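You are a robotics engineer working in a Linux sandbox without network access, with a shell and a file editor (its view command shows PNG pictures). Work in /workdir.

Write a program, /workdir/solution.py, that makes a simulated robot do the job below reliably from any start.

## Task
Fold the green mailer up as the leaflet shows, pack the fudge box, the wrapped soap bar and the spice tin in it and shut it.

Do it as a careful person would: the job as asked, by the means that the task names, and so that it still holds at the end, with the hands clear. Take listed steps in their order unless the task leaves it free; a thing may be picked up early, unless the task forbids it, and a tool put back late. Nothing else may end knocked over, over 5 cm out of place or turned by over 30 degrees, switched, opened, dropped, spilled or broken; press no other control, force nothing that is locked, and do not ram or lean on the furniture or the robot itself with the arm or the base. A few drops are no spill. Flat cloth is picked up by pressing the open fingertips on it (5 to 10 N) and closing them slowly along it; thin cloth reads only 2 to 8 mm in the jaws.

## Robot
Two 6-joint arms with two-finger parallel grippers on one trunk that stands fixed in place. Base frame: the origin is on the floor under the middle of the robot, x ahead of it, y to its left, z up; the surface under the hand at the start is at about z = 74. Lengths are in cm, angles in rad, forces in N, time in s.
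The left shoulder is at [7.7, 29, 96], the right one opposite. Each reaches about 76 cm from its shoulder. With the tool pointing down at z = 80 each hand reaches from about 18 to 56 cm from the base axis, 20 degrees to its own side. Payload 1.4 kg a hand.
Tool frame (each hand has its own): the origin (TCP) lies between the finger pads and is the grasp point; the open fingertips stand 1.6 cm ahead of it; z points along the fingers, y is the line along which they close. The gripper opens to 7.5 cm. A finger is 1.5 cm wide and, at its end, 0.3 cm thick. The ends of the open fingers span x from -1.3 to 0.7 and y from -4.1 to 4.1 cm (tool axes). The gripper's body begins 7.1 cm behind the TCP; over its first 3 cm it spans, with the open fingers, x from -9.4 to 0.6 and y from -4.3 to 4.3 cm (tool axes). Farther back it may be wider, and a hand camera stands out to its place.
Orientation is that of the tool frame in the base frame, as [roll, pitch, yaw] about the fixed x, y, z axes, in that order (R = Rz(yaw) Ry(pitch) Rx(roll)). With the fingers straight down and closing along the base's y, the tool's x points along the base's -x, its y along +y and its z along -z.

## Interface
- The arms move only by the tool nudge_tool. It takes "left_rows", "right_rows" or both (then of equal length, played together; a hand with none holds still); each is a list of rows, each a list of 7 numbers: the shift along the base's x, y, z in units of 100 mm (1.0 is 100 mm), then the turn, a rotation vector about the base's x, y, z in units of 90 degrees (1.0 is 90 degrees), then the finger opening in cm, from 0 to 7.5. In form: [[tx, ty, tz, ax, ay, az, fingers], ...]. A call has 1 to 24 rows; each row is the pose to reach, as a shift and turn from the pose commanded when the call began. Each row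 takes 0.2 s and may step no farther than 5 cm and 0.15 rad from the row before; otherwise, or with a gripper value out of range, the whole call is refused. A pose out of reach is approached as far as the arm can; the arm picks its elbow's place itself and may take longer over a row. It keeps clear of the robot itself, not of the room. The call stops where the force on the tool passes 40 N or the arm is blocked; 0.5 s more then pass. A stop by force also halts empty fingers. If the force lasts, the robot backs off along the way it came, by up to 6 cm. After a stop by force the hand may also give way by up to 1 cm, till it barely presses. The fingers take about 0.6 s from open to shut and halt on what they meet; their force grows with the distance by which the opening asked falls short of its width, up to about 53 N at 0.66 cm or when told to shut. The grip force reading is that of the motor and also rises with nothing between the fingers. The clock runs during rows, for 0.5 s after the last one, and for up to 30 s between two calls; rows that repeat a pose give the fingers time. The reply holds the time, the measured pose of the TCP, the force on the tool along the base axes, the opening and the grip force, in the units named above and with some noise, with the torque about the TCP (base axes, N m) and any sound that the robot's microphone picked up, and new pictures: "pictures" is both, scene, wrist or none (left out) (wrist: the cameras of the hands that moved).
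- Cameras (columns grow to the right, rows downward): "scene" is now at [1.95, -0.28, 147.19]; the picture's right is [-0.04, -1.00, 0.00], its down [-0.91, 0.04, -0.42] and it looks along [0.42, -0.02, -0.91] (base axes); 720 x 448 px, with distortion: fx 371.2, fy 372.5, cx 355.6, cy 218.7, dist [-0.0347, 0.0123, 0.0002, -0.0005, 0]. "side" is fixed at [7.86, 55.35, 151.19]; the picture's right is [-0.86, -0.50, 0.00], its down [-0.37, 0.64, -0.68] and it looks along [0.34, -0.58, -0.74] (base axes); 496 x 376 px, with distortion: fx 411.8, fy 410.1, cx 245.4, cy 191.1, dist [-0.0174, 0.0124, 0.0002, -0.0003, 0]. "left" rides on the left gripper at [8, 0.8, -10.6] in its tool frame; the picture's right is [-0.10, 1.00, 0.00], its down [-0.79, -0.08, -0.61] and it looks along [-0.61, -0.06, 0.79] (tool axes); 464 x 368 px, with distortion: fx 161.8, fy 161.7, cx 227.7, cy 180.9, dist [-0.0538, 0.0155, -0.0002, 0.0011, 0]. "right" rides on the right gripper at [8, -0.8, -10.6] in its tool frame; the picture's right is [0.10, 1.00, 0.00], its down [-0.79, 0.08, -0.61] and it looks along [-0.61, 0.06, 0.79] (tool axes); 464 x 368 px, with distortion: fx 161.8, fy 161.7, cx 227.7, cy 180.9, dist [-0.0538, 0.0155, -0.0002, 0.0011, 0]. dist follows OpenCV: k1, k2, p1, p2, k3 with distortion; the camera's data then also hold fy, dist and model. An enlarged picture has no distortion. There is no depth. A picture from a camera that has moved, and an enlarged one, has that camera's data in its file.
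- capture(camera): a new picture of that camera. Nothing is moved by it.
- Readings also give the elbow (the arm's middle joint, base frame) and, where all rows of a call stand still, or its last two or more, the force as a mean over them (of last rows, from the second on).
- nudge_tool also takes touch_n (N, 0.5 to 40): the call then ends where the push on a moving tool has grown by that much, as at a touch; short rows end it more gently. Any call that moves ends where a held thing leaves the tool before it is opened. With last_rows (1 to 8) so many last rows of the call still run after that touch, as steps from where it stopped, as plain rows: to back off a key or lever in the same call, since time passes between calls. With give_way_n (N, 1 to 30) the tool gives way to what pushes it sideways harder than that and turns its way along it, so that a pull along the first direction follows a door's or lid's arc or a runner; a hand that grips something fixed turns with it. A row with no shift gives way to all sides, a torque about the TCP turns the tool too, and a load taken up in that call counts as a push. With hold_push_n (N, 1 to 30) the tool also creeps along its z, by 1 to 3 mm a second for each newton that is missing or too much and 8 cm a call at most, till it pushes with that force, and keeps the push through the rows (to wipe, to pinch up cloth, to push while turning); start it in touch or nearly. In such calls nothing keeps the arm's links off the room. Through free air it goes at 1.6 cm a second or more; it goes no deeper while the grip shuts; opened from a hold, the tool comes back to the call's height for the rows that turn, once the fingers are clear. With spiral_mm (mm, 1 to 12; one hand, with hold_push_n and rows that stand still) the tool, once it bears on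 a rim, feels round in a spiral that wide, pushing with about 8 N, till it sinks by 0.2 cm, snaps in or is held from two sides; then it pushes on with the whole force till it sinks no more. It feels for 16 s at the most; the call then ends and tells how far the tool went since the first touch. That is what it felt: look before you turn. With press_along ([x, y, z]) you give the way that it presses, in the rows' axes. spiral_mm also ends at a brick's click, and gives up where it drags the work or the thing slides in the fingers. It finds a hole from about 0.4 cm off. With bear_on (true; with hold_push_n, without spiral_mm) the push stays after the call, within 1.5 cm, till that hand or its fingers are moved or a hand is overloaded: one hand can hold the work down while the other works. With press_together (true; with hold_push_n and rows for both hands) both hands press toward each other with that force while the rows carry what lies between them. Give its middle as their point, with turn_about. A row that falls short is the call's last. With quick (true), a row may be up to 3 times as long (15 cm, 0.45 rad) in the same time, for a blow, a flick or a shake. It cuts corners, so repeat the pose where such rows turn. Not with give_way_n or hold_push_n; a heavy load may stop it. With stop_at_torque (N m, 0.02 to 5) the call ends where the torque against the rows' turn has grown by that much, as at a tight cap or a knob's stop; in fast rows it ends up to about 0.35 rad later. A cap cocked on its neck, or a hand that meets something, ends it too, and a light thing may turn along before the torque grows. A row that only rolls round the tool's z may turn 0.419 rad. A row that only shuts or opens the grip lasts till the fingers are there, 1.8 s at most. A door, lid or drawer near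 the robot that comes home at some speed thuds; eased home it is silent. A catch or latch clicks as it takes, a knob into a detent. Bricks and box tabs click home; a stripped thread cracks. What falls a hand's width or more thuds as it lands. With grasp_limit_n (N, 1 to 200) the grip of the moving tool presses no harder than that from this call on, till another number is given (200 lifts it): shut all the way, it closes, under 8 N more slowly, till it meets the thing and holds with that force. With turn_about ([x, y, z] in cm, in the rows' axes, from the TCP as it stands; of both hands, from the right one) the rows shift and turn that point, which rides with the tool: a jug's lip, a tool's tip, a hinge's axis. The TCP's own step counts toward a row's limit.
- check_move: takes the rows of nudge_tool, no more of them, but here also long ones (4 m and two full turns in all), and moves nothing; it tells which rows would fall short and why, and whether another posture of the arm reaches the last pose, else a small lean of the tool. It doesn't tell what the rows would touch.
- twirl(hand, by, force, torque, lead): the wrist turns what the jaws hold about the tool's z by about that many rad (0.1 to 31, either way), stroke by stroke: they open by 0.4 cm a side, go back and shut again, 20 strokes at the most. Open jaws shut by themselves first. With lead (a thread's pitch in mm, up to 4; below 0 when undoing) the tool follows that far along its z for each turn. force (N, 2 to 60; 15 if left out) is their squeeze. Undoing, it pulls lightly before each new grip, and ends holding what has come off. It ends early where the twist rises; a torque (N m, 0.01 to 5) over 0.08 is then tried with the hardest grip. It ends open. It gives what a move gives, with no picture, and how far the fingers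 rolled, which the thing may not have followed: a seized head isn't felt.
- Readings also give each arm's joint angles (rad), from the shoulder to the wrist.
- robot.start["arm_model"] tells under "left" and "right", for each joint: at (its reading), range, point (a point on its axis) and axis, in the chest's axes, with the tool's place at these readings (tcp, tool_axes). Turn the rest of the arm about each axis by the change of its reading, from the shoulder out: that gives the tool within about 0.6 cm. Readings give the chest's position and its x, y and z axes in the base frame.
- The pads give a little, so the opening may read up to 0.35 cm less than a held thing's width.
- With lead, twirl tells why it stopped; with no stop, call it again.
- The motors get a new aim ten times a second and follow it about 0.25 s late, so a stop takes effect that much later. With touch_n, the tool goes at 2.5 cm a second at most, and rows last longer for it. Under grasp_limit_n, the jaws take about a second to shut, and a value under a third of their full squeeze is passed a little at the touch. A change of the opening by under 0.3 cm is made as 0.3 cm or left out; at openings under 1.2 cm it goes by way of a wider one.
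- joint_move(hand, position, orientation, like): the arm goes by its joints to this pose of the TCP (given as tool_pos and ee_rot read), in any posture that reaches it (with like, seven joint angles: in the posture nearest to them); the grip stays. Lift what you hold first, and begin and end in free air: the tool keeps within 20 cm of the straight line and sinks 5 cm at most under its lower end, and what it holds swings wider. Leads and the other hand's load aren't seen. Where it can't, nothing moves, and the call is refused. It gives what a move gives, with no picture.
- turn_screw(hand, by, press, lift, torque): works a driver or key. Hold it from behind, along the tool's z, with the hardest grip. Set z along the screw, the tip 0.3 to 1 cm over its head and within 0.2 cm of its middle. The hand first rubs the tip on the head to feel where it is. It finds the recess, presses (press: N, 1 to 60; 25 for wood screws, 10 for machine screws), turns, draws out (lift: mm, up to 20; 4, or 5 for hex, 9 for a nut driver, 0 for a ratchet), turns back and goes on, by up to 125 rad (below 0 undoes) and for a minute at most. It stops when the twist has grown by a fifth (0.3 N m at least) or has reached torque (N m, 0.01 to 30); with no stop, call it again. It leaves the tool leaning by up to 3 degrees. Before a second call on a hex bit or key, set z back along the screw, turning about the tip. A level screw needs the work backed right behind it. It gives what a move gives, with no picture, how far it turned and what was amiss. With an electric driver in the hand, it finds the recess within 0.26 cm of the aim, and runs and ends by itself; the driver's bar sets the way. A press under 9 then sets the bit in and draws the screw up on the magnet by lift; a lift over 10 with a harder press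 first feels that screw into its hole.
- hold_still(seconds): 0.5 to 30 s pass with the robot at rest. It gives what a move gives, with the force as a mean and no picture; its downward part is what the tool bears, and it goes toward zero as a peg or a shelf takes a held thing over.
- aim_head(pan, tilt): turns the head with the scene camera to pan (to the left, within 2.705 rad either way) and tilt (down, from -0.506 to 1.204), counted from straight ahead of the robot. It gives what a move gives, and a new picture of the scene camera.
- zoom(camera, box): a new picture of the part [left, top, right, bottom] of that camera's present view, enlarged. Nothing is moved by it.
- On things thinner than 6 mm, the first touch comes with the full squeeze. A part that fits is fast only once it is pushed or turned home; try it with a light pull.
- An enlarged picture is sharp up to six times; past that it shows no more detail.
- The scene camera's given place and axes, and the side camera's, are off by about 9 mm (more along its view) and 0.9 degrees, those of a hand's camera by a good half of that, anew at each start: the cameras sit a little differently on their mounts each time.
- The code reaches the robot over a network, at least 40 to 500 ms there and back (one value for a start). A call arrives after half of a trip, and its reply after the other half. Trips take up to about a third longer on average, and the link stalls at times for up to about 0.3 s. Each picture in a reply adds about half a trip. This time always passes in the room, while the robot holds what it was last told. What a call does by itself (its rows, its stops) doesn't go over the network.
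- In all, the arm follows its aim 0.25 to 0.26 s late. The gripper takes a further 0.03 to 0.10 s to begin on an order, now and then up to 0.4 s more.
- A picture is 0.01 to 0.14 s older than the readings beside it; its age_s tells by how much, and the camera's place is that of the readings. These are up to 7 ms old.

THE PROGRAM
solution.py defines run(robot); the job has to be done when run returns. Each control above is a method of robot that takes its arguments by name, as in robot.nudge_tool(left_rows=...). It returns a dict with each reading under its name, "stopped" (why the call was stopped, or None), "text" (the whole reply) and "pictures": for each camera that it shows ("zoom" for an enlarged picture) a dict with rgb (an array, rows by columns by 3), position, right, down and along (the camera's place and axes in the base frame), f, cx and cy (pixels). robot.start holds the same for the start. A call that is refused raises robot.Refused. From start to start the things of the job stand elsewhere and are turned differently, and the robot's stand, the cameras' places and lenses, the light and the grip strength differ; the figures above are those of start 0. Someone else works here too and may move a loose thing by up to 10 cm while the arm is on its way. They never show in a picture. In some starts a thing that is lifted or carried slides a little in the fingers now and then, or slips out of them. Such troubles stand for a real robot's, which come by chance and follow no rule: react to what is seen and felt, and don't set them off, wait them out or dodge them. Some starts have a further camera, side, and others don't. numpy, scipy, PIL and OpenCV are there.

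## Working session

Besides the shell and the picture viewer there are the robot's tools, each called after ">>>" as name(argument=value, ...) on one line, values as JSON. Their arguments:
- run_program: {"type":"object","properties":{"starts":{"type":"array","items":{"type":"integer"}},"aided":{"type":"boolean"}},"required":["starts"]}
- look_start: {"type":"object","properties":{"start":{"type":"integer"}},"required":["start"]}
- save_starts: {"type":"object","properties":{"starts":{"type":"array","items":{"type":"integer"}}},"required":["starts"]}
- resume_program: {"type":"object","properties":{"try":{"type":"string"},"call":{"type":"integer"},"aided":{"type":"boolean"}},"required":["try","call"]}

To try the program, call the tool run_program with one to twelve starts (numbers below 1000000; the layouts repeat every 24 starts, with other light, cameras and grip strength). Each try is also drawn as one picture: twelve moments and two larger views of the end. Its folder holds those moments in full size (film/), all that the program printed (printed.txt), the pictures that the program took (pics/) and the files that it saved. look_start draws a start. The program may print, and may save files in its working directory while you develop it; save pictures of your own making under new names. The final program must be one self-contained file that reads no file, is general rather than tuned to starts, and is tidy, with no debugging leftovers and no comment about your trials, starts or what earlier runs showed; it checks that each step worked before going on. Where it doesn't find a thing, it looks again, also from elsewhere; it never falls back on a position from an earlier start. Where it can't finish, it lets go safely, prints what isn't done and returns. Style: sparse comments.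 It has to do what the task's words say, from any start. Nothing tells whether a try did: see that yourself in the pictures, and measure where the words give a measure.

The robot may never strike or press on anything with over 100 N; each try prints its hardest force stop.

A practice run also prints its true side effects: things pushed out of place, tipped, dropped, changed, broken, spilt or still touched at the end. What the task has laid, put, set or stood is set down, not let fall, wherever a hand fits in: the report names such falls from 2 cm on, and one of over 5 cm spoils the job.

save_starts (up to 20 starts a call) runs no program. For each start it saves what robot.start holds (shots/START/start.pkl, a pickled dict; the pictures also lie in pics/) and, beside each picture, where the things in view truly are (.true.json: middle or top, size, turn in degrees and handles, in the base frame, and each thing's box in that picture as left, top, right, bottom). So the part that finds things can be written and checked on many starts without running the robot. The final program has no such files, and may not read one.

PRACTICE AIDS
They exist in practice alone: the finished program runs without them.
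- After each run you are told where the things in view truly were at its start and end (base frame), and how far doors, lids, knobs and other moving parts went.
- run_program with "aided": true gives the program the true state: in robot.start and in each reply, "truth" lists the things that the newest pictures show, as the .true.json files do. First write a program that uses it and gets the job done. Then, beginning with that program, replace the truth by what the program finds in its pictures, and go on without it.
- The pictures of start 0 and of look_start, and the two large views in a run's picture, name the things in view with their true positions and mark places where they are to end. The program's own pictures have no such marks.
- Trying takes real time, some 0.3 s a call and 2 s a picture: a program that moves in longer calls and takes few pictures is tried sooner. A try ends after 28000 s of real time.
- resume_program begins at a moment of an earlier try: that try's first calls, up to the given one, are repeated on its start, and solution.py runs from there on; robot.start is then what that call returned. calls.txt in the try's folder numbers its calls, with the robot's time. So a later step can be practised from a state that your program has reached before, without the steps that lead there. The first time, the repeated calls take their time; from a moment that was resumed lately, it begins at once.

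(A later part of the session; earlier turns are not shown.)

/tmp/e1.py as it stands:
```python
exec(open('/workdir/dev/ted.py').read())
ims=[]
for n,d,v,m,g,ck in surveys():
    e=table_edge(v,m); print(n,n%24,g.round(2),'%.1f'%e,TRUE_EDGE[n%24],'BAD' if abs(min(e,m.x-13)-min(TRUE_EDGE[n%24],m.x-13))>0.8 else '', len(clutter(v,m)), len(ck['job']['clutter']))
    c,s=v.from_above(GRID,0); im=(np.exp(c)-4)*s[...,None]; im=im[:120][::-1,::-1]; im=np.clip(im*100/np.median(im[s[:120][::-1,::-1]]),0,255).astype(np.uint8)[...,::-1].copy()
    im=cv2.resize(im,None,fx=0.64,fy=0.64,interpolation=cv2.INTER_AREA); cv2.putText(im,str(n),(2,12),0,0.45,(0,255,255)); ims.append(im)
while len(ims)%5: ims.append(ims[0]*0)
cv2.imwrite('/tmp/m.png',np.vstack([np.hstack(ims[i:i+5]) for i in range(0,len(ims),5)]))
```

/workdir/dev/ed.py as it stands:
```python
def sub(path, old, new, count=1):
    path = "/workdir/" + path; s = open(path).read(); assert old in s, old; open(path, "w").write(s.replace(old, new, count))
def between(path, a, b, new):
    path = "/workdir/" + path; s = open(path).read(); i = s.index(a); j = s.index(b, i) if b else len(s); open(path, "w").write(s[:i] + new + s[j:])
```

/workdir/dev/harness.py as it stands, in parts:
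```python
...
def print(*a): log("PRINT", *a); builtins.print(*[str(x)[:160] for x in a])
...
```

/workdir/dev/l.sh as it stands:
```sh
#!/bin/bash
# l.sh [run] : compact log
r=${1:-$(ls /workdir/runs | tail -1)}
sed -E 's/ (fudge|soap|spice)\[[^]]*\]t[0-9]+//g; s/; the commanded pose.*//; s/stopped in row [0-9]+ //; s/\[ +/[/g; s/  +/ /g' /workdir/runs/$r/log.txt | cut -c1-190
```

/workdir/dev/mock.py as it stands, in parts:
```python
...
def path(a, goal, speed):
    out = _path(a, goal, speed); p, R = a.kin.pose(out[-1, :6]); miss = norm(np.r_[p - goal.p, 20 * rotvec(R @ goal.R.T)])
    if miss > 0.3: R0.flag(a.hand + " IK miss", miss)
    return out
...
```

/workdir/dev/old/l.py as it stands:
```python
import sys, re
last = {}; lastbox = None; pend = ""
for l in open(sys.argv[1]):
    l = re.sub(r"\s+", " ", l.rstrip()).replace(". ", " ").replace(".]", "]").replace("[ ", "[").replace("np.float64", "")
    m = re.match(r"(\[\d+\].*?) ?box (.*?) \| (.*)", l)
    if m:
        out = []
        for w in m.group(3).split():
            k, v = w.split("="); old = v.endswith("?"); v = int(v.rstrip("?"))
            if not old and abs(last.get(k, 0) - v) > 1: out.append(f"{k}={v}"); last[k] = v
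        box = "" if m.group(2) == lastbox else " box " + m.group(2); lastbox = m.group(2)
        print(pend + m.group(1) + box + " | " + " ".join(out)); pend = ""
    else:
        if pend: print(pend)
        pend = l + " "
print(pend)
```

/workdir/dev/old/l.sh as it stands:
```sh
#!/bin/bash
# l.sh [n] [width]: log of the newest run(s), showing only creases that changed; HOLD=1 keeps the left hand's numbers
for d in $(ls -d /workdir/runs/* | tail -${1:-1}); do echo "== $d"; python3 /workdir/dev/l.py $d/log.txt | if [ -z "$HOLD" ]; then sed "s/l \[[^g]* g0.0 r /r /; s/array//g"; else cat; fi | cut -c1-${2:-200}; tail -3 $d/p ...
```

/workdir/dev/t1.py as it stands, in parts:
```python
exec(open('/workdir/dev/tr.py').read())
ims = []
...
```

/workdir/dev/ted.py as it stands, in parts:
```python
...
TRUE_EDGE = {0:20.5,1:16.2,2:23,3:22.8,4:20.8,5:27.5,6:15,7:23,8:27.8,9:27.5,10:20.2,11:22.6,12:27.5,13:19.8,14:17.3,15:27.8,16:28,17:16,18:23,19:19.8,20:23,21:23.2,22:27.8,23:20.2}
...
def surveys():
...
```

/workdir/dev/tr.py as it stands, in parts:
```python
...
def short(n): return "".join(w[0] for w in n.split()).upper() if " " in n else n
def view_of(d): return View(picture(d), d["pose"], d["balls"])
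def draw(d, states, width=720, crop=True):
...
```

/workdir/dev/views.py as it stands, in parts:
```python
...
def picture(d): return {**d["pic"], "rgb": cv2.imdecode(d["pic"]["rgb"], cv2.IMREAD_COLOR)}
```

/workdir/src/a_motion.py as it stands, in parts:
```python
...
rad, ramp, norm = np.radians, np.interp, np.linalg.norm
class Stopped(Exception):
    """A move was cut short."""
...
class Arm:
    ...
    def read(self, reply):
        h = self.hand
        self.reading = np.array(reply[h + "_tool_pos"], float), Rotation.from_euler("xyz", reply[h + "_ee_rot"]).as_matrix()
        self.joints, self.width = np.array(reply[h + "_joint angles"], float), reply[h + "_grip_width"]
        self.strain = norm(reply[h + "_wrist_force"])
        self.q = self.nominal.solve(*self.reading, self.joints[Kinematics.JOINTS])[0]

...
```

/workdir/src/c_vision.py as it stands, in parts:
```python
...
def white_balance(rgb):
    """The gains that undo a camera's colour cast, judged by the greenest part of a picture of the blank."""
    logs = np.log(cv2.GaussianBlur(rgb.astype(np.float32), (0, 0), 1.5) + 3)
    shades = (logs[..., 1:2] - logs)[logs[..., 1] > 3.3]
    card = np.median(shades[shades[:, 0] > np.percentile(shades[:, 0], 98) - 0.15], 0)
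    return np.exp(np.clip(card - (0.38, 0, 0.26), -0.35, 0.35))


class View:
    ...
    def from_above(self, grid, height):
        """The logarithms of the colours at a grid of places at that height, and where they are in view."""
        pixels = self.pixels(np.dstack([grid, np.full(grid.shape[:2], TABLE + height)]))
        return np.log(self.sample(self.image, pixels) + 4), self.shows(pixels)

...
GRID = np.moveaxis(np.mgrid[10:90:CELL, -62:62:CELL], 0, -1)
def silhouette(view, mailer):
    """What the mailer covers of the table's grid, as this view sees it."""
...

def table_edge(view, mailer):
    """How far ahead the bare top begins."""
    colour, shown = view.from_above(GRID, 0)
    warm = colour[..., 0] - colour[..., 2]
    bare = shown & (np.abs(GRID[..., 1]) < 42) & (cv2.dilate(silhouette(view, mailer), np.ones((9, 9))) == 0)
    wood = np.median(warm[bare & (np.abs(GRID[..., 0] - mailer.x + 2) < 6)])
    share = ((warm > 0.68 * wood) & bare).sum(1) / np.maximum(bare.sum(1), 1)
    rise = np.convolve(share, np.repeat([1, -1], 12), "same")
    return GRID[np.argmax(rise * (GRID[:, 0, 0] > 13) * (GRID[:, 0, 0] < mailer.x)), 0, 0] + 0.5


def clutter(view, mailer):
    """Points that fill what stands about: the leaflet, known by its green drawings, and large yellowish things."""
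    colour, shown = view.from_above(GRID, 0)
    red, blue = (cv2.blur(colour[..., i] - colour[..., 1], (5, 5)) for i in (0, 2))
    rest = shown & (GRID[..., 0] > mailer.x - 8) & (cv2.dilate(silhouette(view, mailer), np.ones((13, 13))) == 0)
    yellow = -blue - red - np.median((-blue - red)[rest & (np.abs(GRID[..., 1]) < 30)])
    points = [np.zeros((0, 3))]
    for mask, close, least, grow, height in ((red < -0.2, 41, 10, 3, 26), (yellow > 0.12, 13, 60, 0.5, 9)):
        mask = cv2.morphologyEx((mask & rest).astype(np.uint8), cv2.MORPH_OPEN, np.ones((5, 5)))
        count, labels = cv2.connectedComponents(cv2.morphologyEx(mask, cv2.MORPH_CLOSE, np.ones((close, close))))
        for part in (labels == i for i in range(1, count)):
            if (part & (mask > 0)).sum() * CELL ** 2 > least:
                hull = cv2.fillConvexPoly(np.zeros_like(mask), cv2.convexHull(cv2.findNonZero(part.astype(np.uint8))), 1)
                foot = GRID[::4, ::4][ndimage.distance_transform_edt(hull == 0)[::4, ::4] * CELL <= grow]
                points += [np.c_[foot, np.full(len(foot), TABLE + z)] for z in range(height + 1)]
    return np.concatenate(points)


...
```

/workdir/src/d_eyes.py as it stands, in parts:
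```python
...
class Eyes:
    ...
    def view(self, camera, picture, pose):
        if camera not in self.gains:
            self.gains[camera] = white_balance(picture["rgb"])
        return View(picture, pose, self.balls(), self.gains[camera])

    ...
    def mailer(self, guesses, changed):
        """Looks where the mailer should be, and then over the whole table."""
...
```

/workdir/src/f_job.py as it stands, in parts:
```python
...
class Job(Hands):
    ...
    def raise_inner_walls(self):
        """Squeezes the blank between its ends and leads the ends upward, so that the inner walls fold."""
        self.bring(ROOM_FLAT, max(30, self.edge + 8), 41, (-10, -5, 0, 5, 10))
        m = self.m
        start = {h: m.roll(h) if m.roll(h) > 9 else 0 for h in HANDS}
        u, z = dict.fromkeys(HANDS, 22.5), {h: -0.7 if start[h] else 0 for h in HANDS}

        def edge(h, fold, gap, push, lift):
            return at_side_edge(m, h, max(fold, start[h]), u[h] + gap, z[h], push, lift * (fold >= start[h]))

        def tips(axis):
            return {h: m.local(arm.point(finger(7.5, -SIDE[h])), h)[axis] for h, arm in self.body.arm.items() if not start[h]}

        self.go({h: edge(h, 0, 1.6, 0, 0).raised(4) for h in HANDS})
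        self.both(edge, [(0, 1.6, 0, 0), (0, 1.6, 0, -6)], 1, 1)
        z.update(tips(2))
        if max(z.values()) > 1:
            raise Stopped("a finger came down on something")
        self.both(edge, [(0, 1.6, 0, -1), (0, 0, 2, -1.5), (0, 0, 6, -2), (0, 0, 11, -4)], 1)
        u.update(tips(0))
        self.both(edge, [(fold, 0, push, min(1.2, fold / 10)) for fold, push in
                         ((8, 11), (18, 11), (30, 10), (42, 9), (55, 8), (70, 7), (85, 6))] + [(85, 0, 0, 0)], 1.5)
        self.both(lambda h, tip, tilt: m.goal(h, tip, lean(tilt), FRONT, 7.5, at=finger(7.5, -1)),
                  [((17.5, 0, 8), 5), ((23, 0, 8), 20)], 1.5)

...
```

View /tmp/m.png

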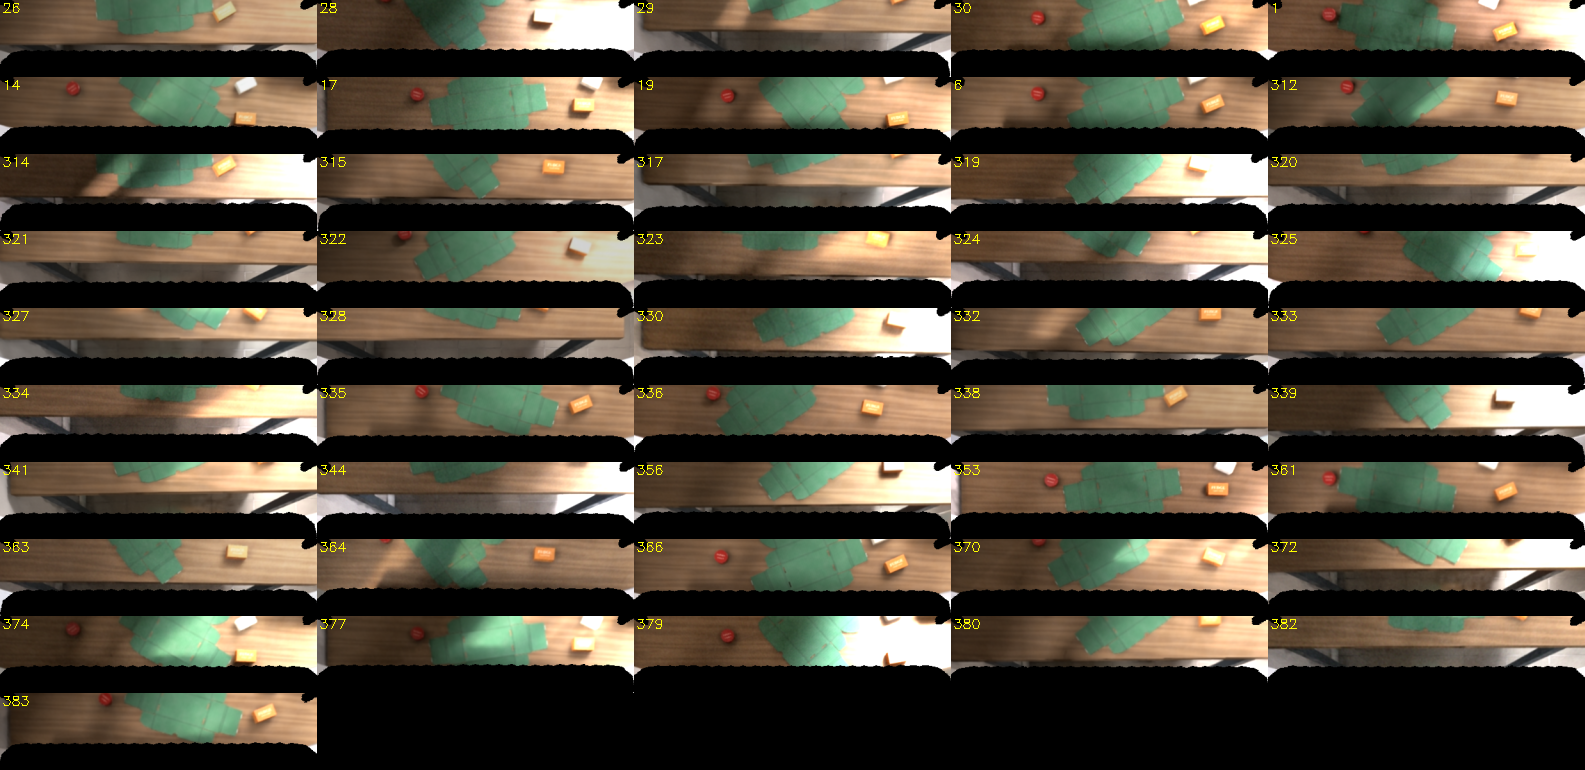

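```bash
cd /workdir; cat > /tmp/e2.py <<'E'
exec(open('/workdir/dev/ted.py').read())
xs=GRID[:,0,0]
for n,d,v,m,g,ck in surveys():
    colour, shown = v.from_above(GRID, 0)
    bare = shown & (np.abs(GRID[..., 1]) < 42) & (cv2.dilate(silhouette(v, m), np.ones((9, 9))) == 0)
    out=[]
    for th in (0.2,0.3):
        step = norm(colour[8:] - colour[:-8], axis=-1) > th
        both = bare[8:] & bare[:-8]
        share = (step & both).sum(1) / (both.sum(1) + 40); x = xs[4:-4]
        T=TRUE_EDGE[n%24]
        on=share[(np.abs(x-T)<1)].max(); off=share[(x>T+1.6)&(x<m.x-8)].max(initial=0)
        out.append('%.2f/%.2f'%(on,off))
    print(n,T,*out, end=' | ')
E
python3 /tmp/e2.py
```

```text
26 23 0.89/0.31 0.89/0.09 | 28 20.8 0.10/0.32 0.02/0.19 | 29 27.5 0.89/0.60 0.86/0.52 | 30 15 0.00/0.00 0.00/0.00 | 1 16.2 0.00/0.15 0.00/0.02 | 14 17.3 0.00/0.23 0.00/0.15 | 17 16 0.00/0.07 0.00/0.01 | 19 19.8 0.59/0.82 0.41/0.78 | 6 15 0.00/0.00 0.00/0.00 | 312 20.5 0.14/0.69 0.06/0.52 | 314 23 0.89/0.36 0.88/0.23 | 315 22.8 0.89/0.52 0.86/0.32 | 317 27.5 0.89/0.38 0.89/0.25 | 319 23 0.86/0.43 0.83/0.16 | 320 27.8 0.89/0.30 0.88/0.10 | 321 27.5 0.89/0.42 0.89/0.24 | 322 20.2 0.09/0.14 0.00/0.07 | 323 22.6 0.89/0.47 0.87/0.31 | 324 27.5 0.89/0.38 0.86/0.31 | 325 19.8 0.00/0.30 0.00/0.13 | 327 27.8 0.89/0.38 0.89/0.22 | 328 28 0.89/0.27 0.89/0.16 | 330 23 0.89/0.46 0.88/0.29 | 332 23 0.89/0.50 0.82/0.32 | 333 23.2 0.89/0.43 0.88/0.13 | 334 27.8 0.89/0.37 0.73/0.18 | 335 20.2 0.05/0.60 0.03/0.23 | 336 20.5 0.15/0.24 0.00/0.12 | 338 23 0.89/0.28 0.86/0.09 | 339 22.8 0.89/0.50 0.88/0.40 | 341 27.5 0.89/0.59 0.89/0.48 | 344 27.8 0.89/0.37 0.89/0.13 | 356 23 0.89/0.31 0.89/0.18 | 353 16 0.00/0.00 0.00/0.00 | 361 16.2 0.00/0.30 0.00/0.14 | 363 22.8 0.88/0.46 0.88/0.31 | 364 20.8 0.77/0.82 0.64/0.70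 | 366 15 0.00/0.00 0.00/0.00 | 370 20.2 0.14/0.34 0.00/0.12 | 372 27.5 0.89/0.77 0.88/0.70 | 374 17.3 0.00/0.42 0.00/0.26 | 377 16 0.00/0.00 0.00/0.00 | 379 19.8 0.00/0.24 0.00/0.12 | 380 23 0.89/0.39 0.86/0.13 | 382 27.8 0.89/0.26 0.83/0.12 | 383 20.2 0.11/0.57 0.06/0.31 | 
```

```bash
cd /workdir; cat > /tmp/e2.py <<'E'
exec(open('/workdir/dev/ted.py').read())
xs=GRID[:,0,0]
for n,d,v,m,g,ck in surveys():
    colour, shown = v.from_above(GRID, 0)
    bare = shown & (np.abs(GRID[..., 1]) < 42) & (cv2.dilate(silhouette(v, m), np.ones((9, 9))) == 0)
    out=[]
    for k,cap in ((4,0.5),(6,0.6)):
        step = np.clip((norm(colour[k:] - colour[:-k], axis=-1)-0.15)/cap,0,1)
        both = bare[k:] & bare[:-k]
        share = (step * both).sum(1) / (both.sum(1) + 40); x = xs[k//2:-k//2]; share*=x<m.x-8
        i=share.argmax()
        out.append('%.1f:%.2f/%.2f'%(x[i],share[i],share[np.abs(x-x[i])>2].max()))
    print(n,TRUE_EDGE[n%24],*out, end=' | ')
E
python3 /tmp/e2.py
```

```text
26 23 23.0:0.88/0.11 23.2:0.86/0.18 | 28 20.8 28.8:0.14/0.03 27.8:0.14/0.13 | 29 27.5 28.0:0.84/0.10 28.2:0.84/0.14 | 30 15 10.5:0.00/0.00 10.8:0.00/0.00 | 1 16.2 20.8:0.03/0.00 21.2:0.02/0.00 | 14 17.3 21.2:0.14/0.00 21.8:0.14/0.00 | 17 16 20.5:0.03/0.00 20.5:0.02/0.00 | 19 19.8 21.2:0.25/0.19 21.8:0.37/0.17 | 6 15 10.5:0.00/0.00 10.8:0.00/0.00 | 312 20.5 23.0:0.15/0.02 22.8:0.21/0.04 | 314 23 23.2:0.79/0.13 23.2:0.77/0.12 | 315 22.8 23.0:0.83/0.11 23.2:0.79/0.12 | 317 27.5 28.0:0.79/0.09 28.0:0.78/0.12 | 319 23 23.2:0.57/0.09 22.8:0.67/0.07 | 320 27.8 28.0:0.79/0.12 27.5:0.78/0.15 | 321 27.5 28.0:0.84/0.10 28.0:0.85/0.13 | 322 20.2 21.0:0.02/0.02 21.0:0.02/0.02 | 323 22.6 22.8:0.83/0.10 23.0:0.81/0.11 | 324 27.5 27.8:0.64/0.10 27.8:0.66/0.12 | 325 19.8 22.0:0.05/0.02 22.0:0.07/0.02 | 327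 27.8 28.2:0.83/0.13 28.0:0.80/0.15 | 328 28 28.2:0.76/0.10 27.8:0.77/0.13 | 330 23 23.2:0.81/0.09 23.5:0.82/0.12 | 332 23 23.0:0.76/0.11 23.2:0.72/0.14 | 333 23.2 23.5:0.87/0.05 23.8:0.83/0.10 | 334 27.8 27.2:0.43/0.12 27.8:0.50/0.15 | 335 20.2 24.8:0.05/0.05 23.0:0.08/0.05 | 336 20.5 22.5:0.03/0.02 26.2:0.05/0.03 | 338 23 22.8:0.84/0.03 23.5:0.81/0.11 | 339 22.8 22.8:0.72/0.14 22.5:0.78/0.14 | 341 27.5 27.8:0.82/0.13 27.8:0.84/0.17 | 344 27.8 28.0:0.74/0.12 28.2:0.65/0.14 | 356 23 23.0:0.84/0.15 22.8:0.76/0.14 | 353 16 20.2:0.01/0.00 20.8:0.01/0.00 | 361 16.2 21.0:0.04/0.00 21.0:0.06/0.00 | 363 22.8 23.0:0.83/0.14 23.2:0.85/0.16 | 364 20.8 22.5:0.27/0.06 22.5:0.39/0.11 | 366 15 20.0:0.04/0.00 10.8:0.00/0.00 | 370 20.2 27.5:0.05/0.04 27.5:0.07/0.05 | 372 27.5 28.0:0.88/0.15 28.5:0.84/0.17 | 374 17.3 22.2:0.17/0.00 22.2:0.19/0.00 | 377 16 10.5:0.00/0.00 10.8:0.00/0.00 | 379 19.8 21.8:0.11/0.07 21.5:0.12/0.08 | 380 23 22.8:0.76/0.08 22.8:0.77/0.07 | 382 27.8 28.2:0.78/0.13 28.5:0.75/0.15 | 383 20.2 22.5:0.08/0.04 22.8:0.12/0.05 | 
```

```bash
cd /workdir; python3 - <<'E'
exec(open('/workdir/dev/ed.py').read())
between('src/c_vision.py', 'def table_edge', 'def clutter', '''def table_edge(view, mailer):
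    """How far ahead the top begins: at a long, crisp line, or else behind the robot's chest."""
    colour, shown = view.from_above(GRID, 0)
    bare = shown & (np.abs(GRID[..., 1]) < 42) & (cv2.dilate(silhouette(view, mailer), np.ones((9, 9))) == 0)
    bare, ahead = bare[4:] & bare[:-4], GRID[2:-2, 0, 0]
    steps = np.clip(2 * norm(colour[4:] - colour[:-4], axis=-1) - 0.3, 0, 1)
    lines = (steps * bare).sum(1) / (bare.sum(1) + 40) * (ahead < mailer.x - 8)
    return ahead[lines.argmax()] if lines.max() > 0.3 else ahead[np.argmax(bare.sum(1) > 100)] - 0.5


''')
sub('src/f_job.py', '''        u.update(tips(0))
''', '''        u.update(tips(0))
        if sum(u.values()) < 41:
            raise Stopped("a finger slid over the blank's end")
''')
sub('dev/tr.py', 'View(picture(d), d["pose"], d["balls"])', 'View(picture(d), d["pose"], d["balls"], gains_of(d))')
sub('dev/tr.py', 'def view_of', '''def gains_of(d, C={}):
    cam = d.get("hand", "right" if d["kind"] == "side" else "scene"); key = d["run"], cam
    if key not in C:
        fs = sorted(glob.glob(f"/workdir/runs/{d['run']}/pics/*_{cam}.png"))
        C[key] = white_balance(cv2.imread(fs[1])[..., ::-1]) if len(fs) > 1 and os.path.exists(f"/workdir/runs/{d['run']}/ck1.pkl") else np.ones(3)
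    return C[key]
import os
def view_of''')
E
grep -n "def table_edge" -A12 src/c_vision.py; python3 /tmp/e1.py | awk '{printf "%s:%s/%s%s  ", $1, $(NF-3-($(NF-2)=="BAD")), $(NF-2-($(NF-2)=="BAD")), ($(NF-2)=="BAD"?" BAD":"")}'; echo; dev/l.sh 123_start364 | awk '/^== 5/{p=1} /^== 6/{p=0} p' | head -30; dev/l.sh 123_start374 | awk '/^== 20/{p=1} /^== 21/{p=0} p'
```

```text
139:def table_edge(view, mailer):
140-    """How far ahead the top begins: at a long, crisp line, or else behind the robot's chest."""
141-    colour, shown = view.from_above(GRID, 0)
142-    bare = shown & (np.abs(GRID[..., 1]) < 42) & (cv2.dilate(silhouette(view, mailer), np.ones((9, 9))) == 0)
143-    bare, ahead = bare[4:] & bare[:-4], GRID[2:-2, 0, 0]
144-    steps = np.clip(2 * norm(colour[4:] - colour[:-4], axis=-1) - 0.3, 0, 1)
145-    lines = (steps * bare).sum(1) / (bare.sum(1) + 40) * (ahead < mailer.x - 8)
146-    return ahead[lines.argmax()] if lines.max() > 0.3 else ahead[np.argmax(bare.sum(1) > 100)] - 0.5
147-
148-
149-def clutter(view, mailer):
150-    """Points that fill what stands about: the leaflet, known by its green drawings, and large yellowish things."""
151-    colour, shown = view.from_above(GRID, 0)
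26:23.0/23  28:20.8/20.8  29:28.0/27.5  30:20.5/15  1:20.5/16.2  14:20.8/17.3  17:19.5/16  19:19.8/19.8  6:20.2/15  312:20.5/20.5  314:23.2/23  315:23.0/22.8  317:28.0/27.5  319:23.2/23  320:28.0/27.8  321:28.0/27.5  322:20.2/20.2  323:22.8/22.6  324:27.8/27.5  325:20.5/19.8  327:28.2/27.8  328:28.2/28  330:23.2/23  332:23.0/23  333:23.5/23.2  334:27.2/27.8  335:20.0/20.2  336:20.5/20.5  338:22.8/23  339:22.8/22.8  341:27.8/27.5  344:28.0/27.8  356:23.0/23  353:20.0/16  361:20.2/16.2  363:23.0/22.8  364:20.5/20.8  366:19.8/15  370:20.0/20.2  372:28.0/27.5  374:20.5/17.3  377:20.8/16  379:20.5/19.8  380:22.8/23  382:28.2/27.8  383:20.2/20.2  
== 5 fold_back () call 165 t 306
 [166] l[9.2 -2.8 9. ] d[0.1 0.4 0. ] g0.0 r[9.4 -2.7 8.9] d[-0.1 0.4 0.1] g0.0 | 
 [167] l[8.2 -1.7 2.2] d[-0.1 0.6 0.1] g0.0 r[8.3 -1.8 2.1] d[-0.2 0.6 0.2] g0.0 | 
 [168] l[7.9 -1.2 0.3] d[-0.1 0.4 -0. ] g0.0 r[8. -1.3 0.2] d[-0.2 0.5 0.1] g0.0 | LO=-0
 [169] l[8.5 -1.4 0.4] d[0.9 -1.1 -0.1] g0.0 r[7.5 -1.5 0.3] d[-1.3 -0.9 0. ] g0.0 | 
 [170] l[10.8 -3.8 0.4] d[0.1 -0.4 -0.1] g0.0 r[4.8 -3.3 0.4] d[-0. -0.7 -0.1] g0.0 | box(35.1,2.4,-0)
 [171] l[10.7 -4. 0.3] d[0.1 -0.3 -0. ] g0.0 r[4.2 -4.1 0.4] d[0.6 0.2 -0.1] g0.0 | 
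 [172] l[12.1 -5.3 9.2] d[0.2 -0.3 -0.1] g0.0 r[5.6 -5.1 9.2] d[0.2 -0.5 -0. ] g0.0 | LO=-3
LOOK[174] (35.2,2.3,0) s0.95 front=86 back=42 LT=17 LI=22 LFE=-34 RT=18 RI=16 RFE=-36 ERR LW:1/18
 [175] r[21. -1.6 8.5] d[-0.1 0.6 0.3] g0.0 | 
 [176] r[16.8 -1.5 1.8] d[-0.2 0.5 0.2] g0.0 | 
 [177] r[16.1 -1.4 -0.1] d[-0.5 0.4 0.4] g0.0 | RO=-3
 [178] r[16.2 -1.4 -0.2] d[-0.6 0.4 0.5] g0.0 | 
LOOK[179] (35.2,2.4,0) s0.95 front=86 back=41 LT=17 LI=22 LFE=-34 RT=18 RI=16 RFE=-36
 [180] l[17. 15. 5.9] d[-0. 0.3 0.2] g0.0 | 
 [181] l[8.7 13.8 6.9] d[-0. 0.8 -0.1] g0.0 r[16.2 -1.4 -0.2] d[-0.6 0.4 0.5] g0.0 F25 | back=43 LO=-7 LW=26 RO=0
 [182] l[5.3 6.2 12.9] d[0.1 0.4 0.3] g0.0 r[16.2 -1.4 -0.2] d[-0.6 0.4 0.5] g0.0 F25 | back=88 lid=3 LW=19 RO=-3
 [183] l[3.1 -1.2 7.1] d[-0.1 0.6 0.2] g0.0 r[16.2 -1.4 -0.2] d[-0.6 0.4 0.5] g0.0 F25 | back=135 lid=6
 [184] r[16.2 -1.4 -0.2] d[-0.6 0.4 0.5] g0.0 F25 | 
 [185] l[2.8 2.7 3.8] d[0.2 -0.5 -0.2] g0.0 | lid=1 RO=-0 RT=0
 >>[186] (left hand): the force on the tool passed its limit at 40 N (the readings are from after the stop)
 [186] l[4.5 5. 0.2] d[-0. 0. 0.] g0.0 | box(33.9,2.5,4) back=130 LO=-0
PRINT fold_back was stopped: (left hand): the force on the tool passed its limit at 40 N (the readings are from after the stop)
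 [187] l[4.1 5.1 0.3] d[0.3 -0.1 -0.1] g2.0 | 
 [188] l[6.2 3.4 7.8] d[-0.4 0.7 0.3] g2.0 | box(28.7,1.8,22) back=97 RO=-3
 [189] r[15.2 -1.4 0.9] d[0.7 -0.1 -0.6] g2.0 | RI=34
 [190] r[19.8 -1.6 7. ] d[0.3 0.3 0.1] g2.0 | box(28.3,1.0,23) back=92
 [191] r[16.2 -1.7 8.7] d[-0.4 0.3 0.6] g2.0 | 
 [192] | back=75 LO=-5
LOOK[195] (29.4,0.6,11) s0.26 front=67 LT=17 LFE=-34 RO=38 RT=17 RFE=-36 ERR pose[1.1 -0.4 -11.7] front:67/86 back:2/75 LW:1/19 RO:38/-3 lroll:15/41 rroll:17/35
== 20 bend_flap ('right',) call 464 t 1074
 [465] r[1.3 5.3 25.3] d[0.2 0.1 -0. ] g7.5 | hinge[5.8 17.2] rear[8.8 26.6] front[1.7 24. ]
 [466] r[1.4 5.6 20.1] d[0.1 0.3 0.1] g7.5 | hinge[5.8 17.2] rear[9.2 21.1] front[2. 19.1]
 [467] r[1.3 5.4 20.2] d[0.2 0.4 0. ] g0.2 | box(40.7,-0.3,1) lid=5 flap=5 hinge[5.5 17.4] rear[5.5 20.2] front[5.3 20.2]
 [468] r[1.3 7.5 17.2] d[0.2 -0.1 -0.4] g0.2 | base=12 lid=1 flap=94 hinge[10.3 16.8] rear[7.6 17.3] front[7.5 17.1]
 [469] r[1.7 6.5 13.3] d[-0.2 0.6 1.7] g2.2 | flap=137 hinge[10.7 16.8] rear[6.6 14.4] front[6.3 12.3]
 [470] r[1.6 -1.9 19.9] d[-0.1 0. 0.2] g7.0 | box(41.2,-0.3,1) base=0 flap=55 hinge[7.8 17.2] rear[0.5 22.3] front[-4.4 17.4]
LOOK[472] (41.4,-0.3,1) s0.81 left right front=89 back=88 flap=52 LW=69 RW=69
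== 20 bend_flap ('right',) call 472 t 1098
 [473] r[1.7 3.2 20.2] d[-0.2 0.1 0.4] g7.5 | hinge[6.1 17.2] rear[4.6 23.6] front[1.7 16.7]
 [474] r[1.5 5.9 19.4] d[-0. -0.2 -0.6] g7.5 | hinge[6.1 17.2] rear[7.7 22.7] front[4.1 16.1]
 [475] r[1.4 3.5 19.2] d[0.1 0.1 -0. ] g0.2 | flap=51 hinge[5.7 17.2] rear[3.6 19.3] front[3.5 19.2]
 [476] r[1.5 7.5 16.9] d[-0. -0. -0.1] g0.2 | base=14 lid=-4 flap=101 hinge[10.5 16.4] rear[7.5 17. ] front[7.5 16.8]
 [477] r[2.2 6.2 11.9] d[-0.7 0.9 3.2] g2.1 | base=3 hinge[7.1 17.1] rear[6.4 12.9] front[6. 10.8]
 [478] r[1.6 -1.8 19.9] d[-0.1 -0.1 0.2] g7.0 | box(41.8,-0.4,4) base=0 lid=-1 flap=56 hinge[6.7 17.2] rear[0.7 22.3] front[-4.3 17.4]
LOOK[480] (41.9,-0.4,4) s0.83 left right front=89 back=88 flap=55 LW=68 RW=69
== 20 bend_flap ('right',) call 480 t 1124
 [482] r[1.8 3.2 19.7] d[-0.3 0.2 0.5] g7.5 | hinge[6.1 17.2] rear[4.5 23.2] front[1.8 16.2]
 [483] r[1.4 6. 19.2] d[0.1 -0.3 -0.5] g7.5 | hinge[6.1 17.2] rear[7.7 22.6] front[4.3 15.9]
 [484] r[1.4 3.6 19.2] d[0.1 -0. -0. ] g0.2 | hinge[5.8 17.2] rear[3.7 19.2] front[3.5 19.1]
 [485] r[1.5 7.5 16.9] d[-0. -0. -0.] g0.2 | base=14 flap=101 hinge[10.5 16.4] rear[7.5 17. ] front[7.5 16.7]
 [486] r[2.5 5.7 10.7] d[-1. 1.3 4.3] g2.1 | base=0 flap=81 RI=89 hinge[6.9 17.1] rear[6. 11.7] front[5.5 9.7]
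 [487] r[1.6 -1.9 20. ] d[-0.1 0. 0.1] g7.0 | box(42.4,-0.4,7) flap=58 hinge[6.7 17.2] rear[0.6 22.5] front[-4.4 17.5]
LOOK[489] (42.6,-0.5,7) s0.85 left right front=89 back=89 flap=60 LW=68 RW=69
```

```bash
cd /workdir; dev/l.sh 123_start379 | awk '/^== 14/{p=1} /^== 17|^== 18/{p=0} p' | cut -c1-170; grep -h "PRINT.*stopped\|PRINT steps" runs/123_*/log.txt | cut -c1-160
```

```text
== 14 pack ('block', 5.4) call 395 t 751
GOODS 3 block[40.5 -39. ] s0.77 e0.2,1 block[23.6 -40.5] s0.72 e0.2,-1 tin[31. 24.8] s0.64 e0.2,0
 [399] r[36.9 -17.1 7.6] d[0.1 0.3 0. ] g7.5 | 
 >>[400] right hand out of reach, approached as far as the arm can: row 1 (row 1: the arm would meet the robot's body; short by 1.1 cm and 0.017 rad)
 >>[401] right hand out of reach, approached as far as the arm can: row 1 (row 1: the arm would meet the robot's body; short by 1.7 cm and 0.0 rad)
 [401] r[37.2 -16.6 6.5] d[0. 0. 0.] g7.5 | 
PRINT pack was stopped: out of reach
 [402] r[37.2 -16.6 6.5] d[0. 0. 0.] g7.5 | 
 [403] r[34.1 -17.9 13.8] d[-0.1 0.5 0.1] g7.5 | 
LOOK[406] (42.0,-3.6,-3) s0.79 left right front=89 back=89
 filling 0
== 14 pack ('block', 5.4) call 406 t 768
GOODS 3 block[40.5 -39. ] s0.77 e0.2,1 block[23.6 -40.5] s0.73 e0.2,-1 tin[30.9 24.8] s0.67 e0.3,0
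 [410] r[37. -17. 8.1] d[0.1 0.2 0.1] g7.5 | 
 [411] r[36.9 -17.6 2.7] d[0.2 0.8 0.2] g7.5 | 
 [412] r[37.2 -16.3 2.9] d[-0.1 -0.5 0. ] g7.5 | 
 [413] r[37. -16.8 3.1] d[0. -0. -0.1] g7.5 | 
 [414] r[36.9 -17. 1. ] d[0.1 0.3 0.2] g7.5 | 
 [415] r[36.9 -17.1 0.9] d[0.2 0.3 0.3] g4.6 | 
 [416] r[36.8 -16.8 3.2] d[0.1 -0.3 0. ] g4.6 |
 [417] r[38. -9.8 4. ] d[0.2 -0.3 0.1] g4.6 |
 [418] r[38. -10.4 1. ] d[0.3 0.2 0.2] g4.6 |
 [419] r[38. -10.3 0.9] d[0.3 0.1 0.2] g6.5 | 
 [420] r[38.1 -9.9 8.1] d[0.2 -0.3 0. ] g6.5 | 
LOOK[422] (42.0,-3.6,-3) s0.80 left right front=89 back=89
 filling 0
== 14 pack ('block', 5.4) call 422 t 797
GOODS 3 block[30. -41.9] s0.79 e0.2,0 block[40.5 -39. ] s0.77 e0.2,-0 tin[31. 24.8] s0.68 e0.3,0
 [426] r[38.2 -10.4 7.4] d[0. 0.2 0.2] g7.5 | 
 [427] r[38.1 -10.8 2.3] d[0.1 0.7 0.2] g7.5 | 
 [428] r[38.2 -9.5 2.5] d[-0. -0.7 -0. ] g7.5 | 
 [429] r[38.1 -10.6 2.5] d[0.1 0.5 -0. ] g7.5 | 
 [430] r[38.3 -10.2 0.7] d[-0.1 0.1 0.1] g7.5 | 
 [431] r[38.2 -10.3 0.6] d[-0. 0.1 0.1] g4.5 | 
 [432] r[38.4 -9.9 3.4] d[-0.1 -0.4 -0.1] g4.5 |
 [433] r[18.5 -3.1 3. ] d[0. 0.5 0.2] g4.5 |
 [434] r[3.8 -1.2 9.5] d[-0.3 0.1 0.3] g4.5 |
 [435] r[3.6 -1. 10.1] d[-0.1 -0.1 -0.3] g4.5 |
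 [436] r[3.4 -1.1 9.7] d[0.1 0. 0.1] g4.5 | 
 slide 0.3
 [438] r[5.5 -0.4 1.4] d[-0.2 0.3 0.1] g4.5 |
 [439] r[5.3 -0.2 1.4] d[0. 0.1 0.1] g4.5 | 
 [440] r[5.3 -0.2 1.4] d[0. 0.1 0.1] g4.5 | 
 [441] r[5.1 0. 1.4] d[0.1 -0.1 0. ] g5.2 | 
 [442] r[3.6 -0.8 9.6] d[-0.1 -0.1 0.2] g5.2 | 
LOOK[444] (42.0,-3.6,-3) s0.80 left right front=89 back=89
 filling 38
 filling 38
 filling 38
== 15 pack ('block', -5.4) call 444 t 836
GOODS 2 block[40.5 -39. ] s0.78 e0.2,1 tin[31. 24.8] s0.64 e0.2,0
 [448] r[34.8 -0.1 7.5] d[0. 0.2 0.2] g7.5 | 
 [449] r[34.8 -0.4 2.4] d[-0. 0.4 0.1] g7.5 | 
 [450] r[34.8 0.3 2.4] d[-0. -0.3 0. ] g7.5 | 
 [451] r[34.7 -0.2 2.4] d[0.1 0.2 0.1] g7.5 | 
 [452] r[34.7 -0.1 0.7] d[0.1 0.1 0.1] g7.5 | 
 [453] r[34.6 -0.1 0.6] d[0.2 0.1 0.1] g4.5 | 
 [454] r[34.5 -0.1 3.2] d[0.1 -0.1 0. ] g4.5 |
 [455] r[18.5 -3.1 2.9] d[-0. 0.5 0.3] g4.5 |
 [456] r[-3.4 -1. 9.5] d[-0.1 -0.1 0.3] g4.5 |
 [457] r[-3.5 -1.4 9.9] d[0. 0.3 -0.1] g4.5 | 
 [458] r[-3.4 -1. 9.8] d[-0.1 -0.1 -0. ] g4.5 | 
 slide 0.1
 [460] r[-5. -0.3 1.4] d[-0.2 0. 0.1] g4.5 |
 [461] r[-5.4 -0.2 1.5] d[0.2 0. -0.1] g4.5 | 
 [462] r[-5.2 -0.3 1.6] d[-0.1 0.1 -0.1] g4.5 | 
 [463] r[-5.2 -0.3 1.6] d[-0.1 0.1 -0.1] g5.1 | 
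 [464] r[-3.6 -1.1 9.6] d[0.1 0.1 0.2] g5.1 | 
LOOK[466] (42.0,-3.6,-3) s0.79 left right front=89 back=89
 filling 69
 filling 69
 filling 69
== 16 pack ('tin', 0) call 466 t 874
GOODS 1 tin[31.1 24.8] s0.68 e0.1,0
 [470] l[27.7 -12.8 7.5] d[0. 0.7 0.2] g7.5 | 
 [471] l[27.6 -12.9 2.2] d[0.1 0.7 0.2] g7.5 | 
 [472] l[27.8 -11.7 2.4] d[-0. -0.5 0.1] g7.5 | 
 [473] l[27.7 -12.1 2.4] d[0. -0. 0.1] g7.5 | 
 [474] l[27.7 -12.4 0.5] d[0. 0.2 0.2] g7.5 | 
 [475] l[27.6 -12.4 0.5] d[0.2 0.2 0.3] g4.8 | 
 [476] l[27.5 -12. 3.3] d[0. -0.4 -0.1] g4.8 |
 >>[477] (left hand): the held thing left the tool
 [477] l[18.9 -2.5 3.3] d[-0. 0. 0.] g2.9 |
PRINT pack was stopped: (left hand): the held thing left the tool
 [478] l[19. -2.5 3.3] d[-0. -0. -0.] g4.9 | 
 [479] l[22.1 -2.8 10.4] d[0.1 0.3 0.1] g4.9 | 
LOOK[483] (42.0,-3.6,-3) s0.79 left right front=89 back=89
 filling 70
== 16 pack ('tin', 0) call 483 t 901
 filling 70
GOODS 1 tin[36.8 21.4] s0.63 e0.1,0
 [487] l[24.8 -6.7 7.4] d[-0.1 0.5 0.2] g7.5 | 
 [488] l[24.9 -6.9 2.1] d[-0.1 0.7 0.3] g7.5 | 
 [489] l[24.6 -5.7 2.5] d[0.1 -0.5 -0.1] g7.5 | 
 [490] l[24.8 -6.2 2.4] d[-0.1 0. 0. ] g7.5 | 
 [491] l[24.9 -6.3 0.6] d[-0.2 0.1 0.2] g7.5 | 
 [492] l[24.9 -6.2 0.5] d[-0.2 0. 0.2] g4.9 | 
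 [493] l[25. -6. 3.3] d[-0. -0.3 -0.1] g4.9 |
 [494] l[18.6 -2.3 3.1] d[-0.2 0.3 0.1] g4.9 |
 [495] l[-0.1 -1.3 9.9] d[-0. 0.1 -0. ] g4.9 |
 slide 0.2
 [497] l[-0.2 0.2 1.6] d[-0.1 0.1 -0.1] g4.9 |
 [498] l[-0.3 0.2 1.4] d[-0. 0.1 0. ] g4.9 | 
 [499] l[-0.3 0.3 1.5] d[0. -0.1 -0.1] g5.7 | box(41.7,-3.6,-2)
 [500] l[-0.1 -1.3 9.4] d[-0.2 0.1 0.5] g5.7 | 
LOOK[502] (41.7,-3.5,-2) s0.78 left right front=89 back=88
 filling 95
PRINT steps 1 2 3 4 5 6 7 8 9 11 12 13 14 15 16 18 19 20 21 t 1147
PRINT steps 1 2 3 4 5 6 7 8 9 11 12 13 14 15 16 18 19 20 21 t 1056
PRINT fold_back was stopped: stopped in row 8 (left hand): the force on the tool passed its limit at 40 N (the readings are from after the stop); the commanded 
PRINT steps 1 2 3 4 5 5 6 7 8 9 11 12 13 14 15 16 18 19 20 21 t 1268
PRINT steps 1 2 3 4 5 6 7 8 9 11 12 13 14 15 16 18 19 20 21 t 1029
PRINT steps 1 2 3 4 5 6 7 8 9 11 12 13 14 15 16 18 19 20 21 t 1080
PRINT steps 1 2 2 2 2 t 255
PRINT steps 1 2 3 4 5 6 7 8 9 11 12 13 14 15 16 18 19 20 20 20 21 t 1234
PRINT steps 1 2 3 4 5 6 7 8 9 11 12 13 14 15 16 18 19 20 21 t 980
PRINT pack was stopped: out of reach
PRINT pack was stopped: stopped in row 7 (left hand): the held thing left the tool; the commanded pose is now the measured one
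PRINT steps 1 2 3 4 5 6 7 8 9 11 12 13 14 14 14 15 16 16 18 19 20 21 t 1081
PRINT pack was stopped: stopped in row 5 (right hand): the held thing left the tool; the commanded pose is now the measured one
PRINT steps 1 2 3 4 5 6 7 8 9 11 12 13 14 15 15 16 18 19 20 21 t 1064
PRINT steps 1 2 3 4 5 6 7 8 9 11 12 13 14 15 16 18 19 20 21 t 984
PRINT raise_inner_walls was stopped: stopped in row 1 (left hand): the arm was blocked (hand on the other arm); the commanded pose is now the measured one
PRINT raise_inner_walls was stopped: a finger came down on something
PRINT raise_inner_walls was stopped: a finger came down on something
PRINT raise_inner_walls was stopped: a finger came down on something
PRINT steps 1 1 1 1 t 263
```

```bash
cd /workdir; for r in runs/123_* runs/119_* runs/118_*; do dev/l.sh ${r#runs/} | awk '/^== 5/{p=1} /^== 6/{p=0} p' | grep -v LOOK | tail -4 | head -3 | cut -c1-75 | tr '\n' ' ' | sed -E 's/ g0.0//g; s/ +/ /g'; dev/l.sh ${r#runs/} | awk '/^== 5/{p=1} /^== 6/{p=0} p' | grep LOOK | tail -1 | grep -o 'back=[0-9]*'; done 2>/dev/null | cut -c1-220
```

```text
 [158] l[3.1 1.6 4.2] d[-0.1 0.6 -0.7] | lid=1 LBE=-4 [159] l[3. 0.7 3.2] d[-0. 0.6 -0.2] | back=148 LBE=-24 RBE=-24 [161] l[17.2 8.5 11.1] d[-0.2 0.1 -0.3] | back=84 LO=-3 LT=2 LBE=-11 back=85
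 [183] l[2.8 1.9 4.3] d[0.2 0.3 -0.8] | LBE=-4 RBE=-4 [184] l[2.8 1. 3.2] d[0.2 0.3 -0.2] | back=148 LBE=-23 RBE=-23 [185] l[17.1 8.6 10.8] d[-0.1 -0. -0. ] | box(34.1,-0.1,-2) back=83 l back=83
 [256] l[2.6 1.9 4.2] d[0.4 0.2 -0.7] g0.1 | lid=1 LBE=-4 RBE=-4 [257] l[2.9 0.9 3. ] d[0.1 0.4 -0. ] | back=148 LBE=-24 RBE=-24 [259] l[17.1 8.7 10.8] d[-0.1 -0.1 0. ] g0.1 | back=85 LBE=-11 RBE=-11 back=85
 [154] l[2.8 1.9 4.3] d[0.2 0.3 -0.8] | LBE=-3 RBE=-3 [155] l[2.9 1.1 3.2] d[0.1 0.2 -0.2] | back=148 LBE=-23 RBE=-23 [156] l[17.1 8.6 11. ] d[-0.1 -0. -0.2] | box(34.4,0.2,3) back=83 LO= back=84
 [167] l[3. 2. 4.2] d[0. 0.1 -0.7] | lid=1 RBE=-3 [168] l[3. 1.1 3. ] d[0. 0.2 -0. ] | back=147 LBE=-22 RBE=-22 [169] l[17.1 8.7 10.9] d[-0.1 -0.1 -0.1] | box(34.7,-1.0,-1) back=84 back=84
 [166] l[3. 2.3 4.1] d[-0. -0.2 -0.6] | lid=1 LBE=-3 RBE=-3 [167] l[4.6 5.1 0.1] d[-1.6 -3.8 2.9] | box(33.9,0.2,-1) back=130 LO= [169] l[17.1 8.6 11. ] d[-0.1 0. -0.2] | box(32.5,0.5,4) back=76 back=77
 [152] l[3. 1.8 4.3] d[0. 0.4 -0.8] | lid=1 LBE=-3 [153] l[2.9 0.9 3.1] d[0.1 0.5 -0.1] | back=148 LBE=-24 RBE=-24 [154] l[17. 8.7 11.1] d[0. -0.1 -0.3] | back=83 LO=-3 LT=2 LBE=-10 RB back=84
 [196] l[3. 1.8 4.3] d[0. 0.3 -0.7] | lid=1 LBE=-3 RBE=-3 [197] l[2.9 0.9 3.1] d[0.1 0.4 -0.1] | back=147 LBE=-22 RBE=-22 [199] l[17. 8.5 11. ] d[-0. 0. -0.2] | back=83 LO=-4 LBE=-10 RBE=-10 back=83
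 [184] l[3.1 1.9 4.3] d[-0.1 0.3 -0.8] | lid=1 [185] l[3.1 0.9 3.1] d[-0.1 0.4 -0.1] | back=147 LBE=-22 RBE=-22 [187] l[17.1 8.6 11.1] d[-0.1 0. -0.3] | back=84 LO=-2 LBE=-10 RBE=-1 back=84
 [156] l[3. 1.8 4.3] d[-0. 0.4 -0.8] | lid=1 LBE=-3 [157] l[3. 0.9 3.2] d[0. 0.4 -0.2] | back=147 LBE=-23 RBE=-23 [159] l[17.2 8.7 10.9] d[-0.2 -0.1 -0.1] | back=84 LBE=-10 RBE=-10 back=83
 [169] l[3.1 1.8 4.2] d[-0.1 0.4 -0.7] | lid=2 [170] l[3. 0.8 3. ] d[0. 0.5 0. ] | back=147 LBE=-22 RBE=-22 [172] l[17.1 8.7 11. ] d[-0.1 -0.1 -0.2] | back=83 LO=-3 LT=1 LBE=-9 back=84
 [152] l[2.8 1.9 4.2] d[0.2 0.3 -0.7] | lid=1 LBE=-3 RBE=-3 [153] l[2.8 1. 3.2] d[0.2 0.3 -0.2] | back=147 LBE=-23 RBE=-23 [155] l[17.1 8.6 10.9] d[-0.1 0. -0.1] | box(34.8,3.6,-1) back=83 LO= back=83
 [194] l[2.8 2. 4.3] d[0.2 0.2 -0.8] | lid=1 LBE=-3 RBE=-3 [195] l[2.8 1.2 3.1] d[0.2 0.1 -0.1] | back=147 LBE=-23 RBE=-23 [197] l[17. 8.6 10.9] d[-0. -0. -0.1] | back=84 LO=-2 LI=38 LBE=-10 R back=83
 [179] r[3. 1.9 4.2] d[0. 0.3 -0.7] | lid=1 RBE=-3 [180] r[2.9 1. 3.2] d[0.1 0.3 -0.2] | back=148 LBE=-24 RBE=-24 [181] r[17.1 8.7 10.9] d[-0.1 -0.1 -0.1] | back=84 LBE=-11 RBE=-11 back=85
 [174] l[3.2 1.5 4.1] d[-0.2 0.7 -0.6] | box(35.2,-0.3,2) back=138 LBE [175] l[3.2 0.6 3. ] d[-0.2 0.7 0. ] | back=148 LBE=-24 RBE=-24 [177] l[17.1 8.7 10.9] d[-0.1 -0.1 -0.1] | back=84 LBE=-11 RBE=-11 back=84
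 [171] l[2.9 2. 4.3] d[0.1 0.2 -0.7] | lid=1 LBE=-3 RBE=-3 [172] l[2.8 1.1 3.1] d[0.2 0.2 -0.1] | back=147 LBE=-22 RBE=-22 [174] l[17.1 8.7 10.9] d[-0.1 -0.1 -0.1] | back=83 LO=-1 LBE=-9 RBE=- back=84
 [179] l[2.9 2. 4.3] d[0.1 0.2 -0.7] | lid=1 LBE=-3 RBE=-3 [180] l[2.9 1.1 3.2] d[0.2 0.2 -0.2] | back=147 LBE=-23 RBE=-23 [182] l[17.1 8.7 11. ] d[-0.1 -0.1 -0.2] | back=84 LO=-0 LBE=-10 RBE= back=84
 [169] l[2.9 1.1 3.2] d[0.1 0.2 -0.2] | back=147 LBE=-23 RBE=-23 [171] l[17.2 8.5 11. ] d[-0.2 0.1 -0.2] | back=83 LO=-1 LBE=-10 RBE=- [172] | lid=1 back=84
 [157] l[3. 1.8 4.2] d[-0. 0.4 -0.7] | lid=1 LBE=-3 [158] l[3. 0.9 3.1] d[-0. 0.4 -0.1] | back=148 LBE=-23 RBE=-23 [160] l[17.1 8.6 10.9] d[-0.1 0. -0.1] | back=84 LO=-2 LBE=-10 RBE=-1 back=84
 [167] l[3. 1.9 4.3] d[0. 0.3 -0.8] | lid=1 LBE=-4 RBE=-4 [168] l[3. 1. 3.3] d[0. 0.3 -0.3] | back=148 LBE=-24 RBE=-24 [170] l[17.2 8.6 10.8] d[-0.2 0. -0. ] | back=85 LO=-2 LBE=-11 RBE=-1 back=85
 [166] l[2.9 1.9 4.3] d[0.1 0.2 -0.8] | lid=1 LBE=-3 [167] l[2.8 1.1 3.2] d[0.2 0.2 -0.2] | back=148 LBE=-23 RBE=-23 [169] l[17.2 8.5 11. ] d[-0.2 0.1 -0.2] | back=84 LBE=-11 RBE=-11 back=84
 [192] l[2.9 1.9 4.4] d[0.1 0.3 -0.9] | RBE=-3 [193] l[3. 1.2 3.2] d[0. 0.1 -0.2] | back=147 LBE=-22 RBE=-22 [195] l[17. 8.6 11. ] d[-0. -0. -0.2] | back=83 lid=1 LO=-2 LBE=-10 R back=83
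```

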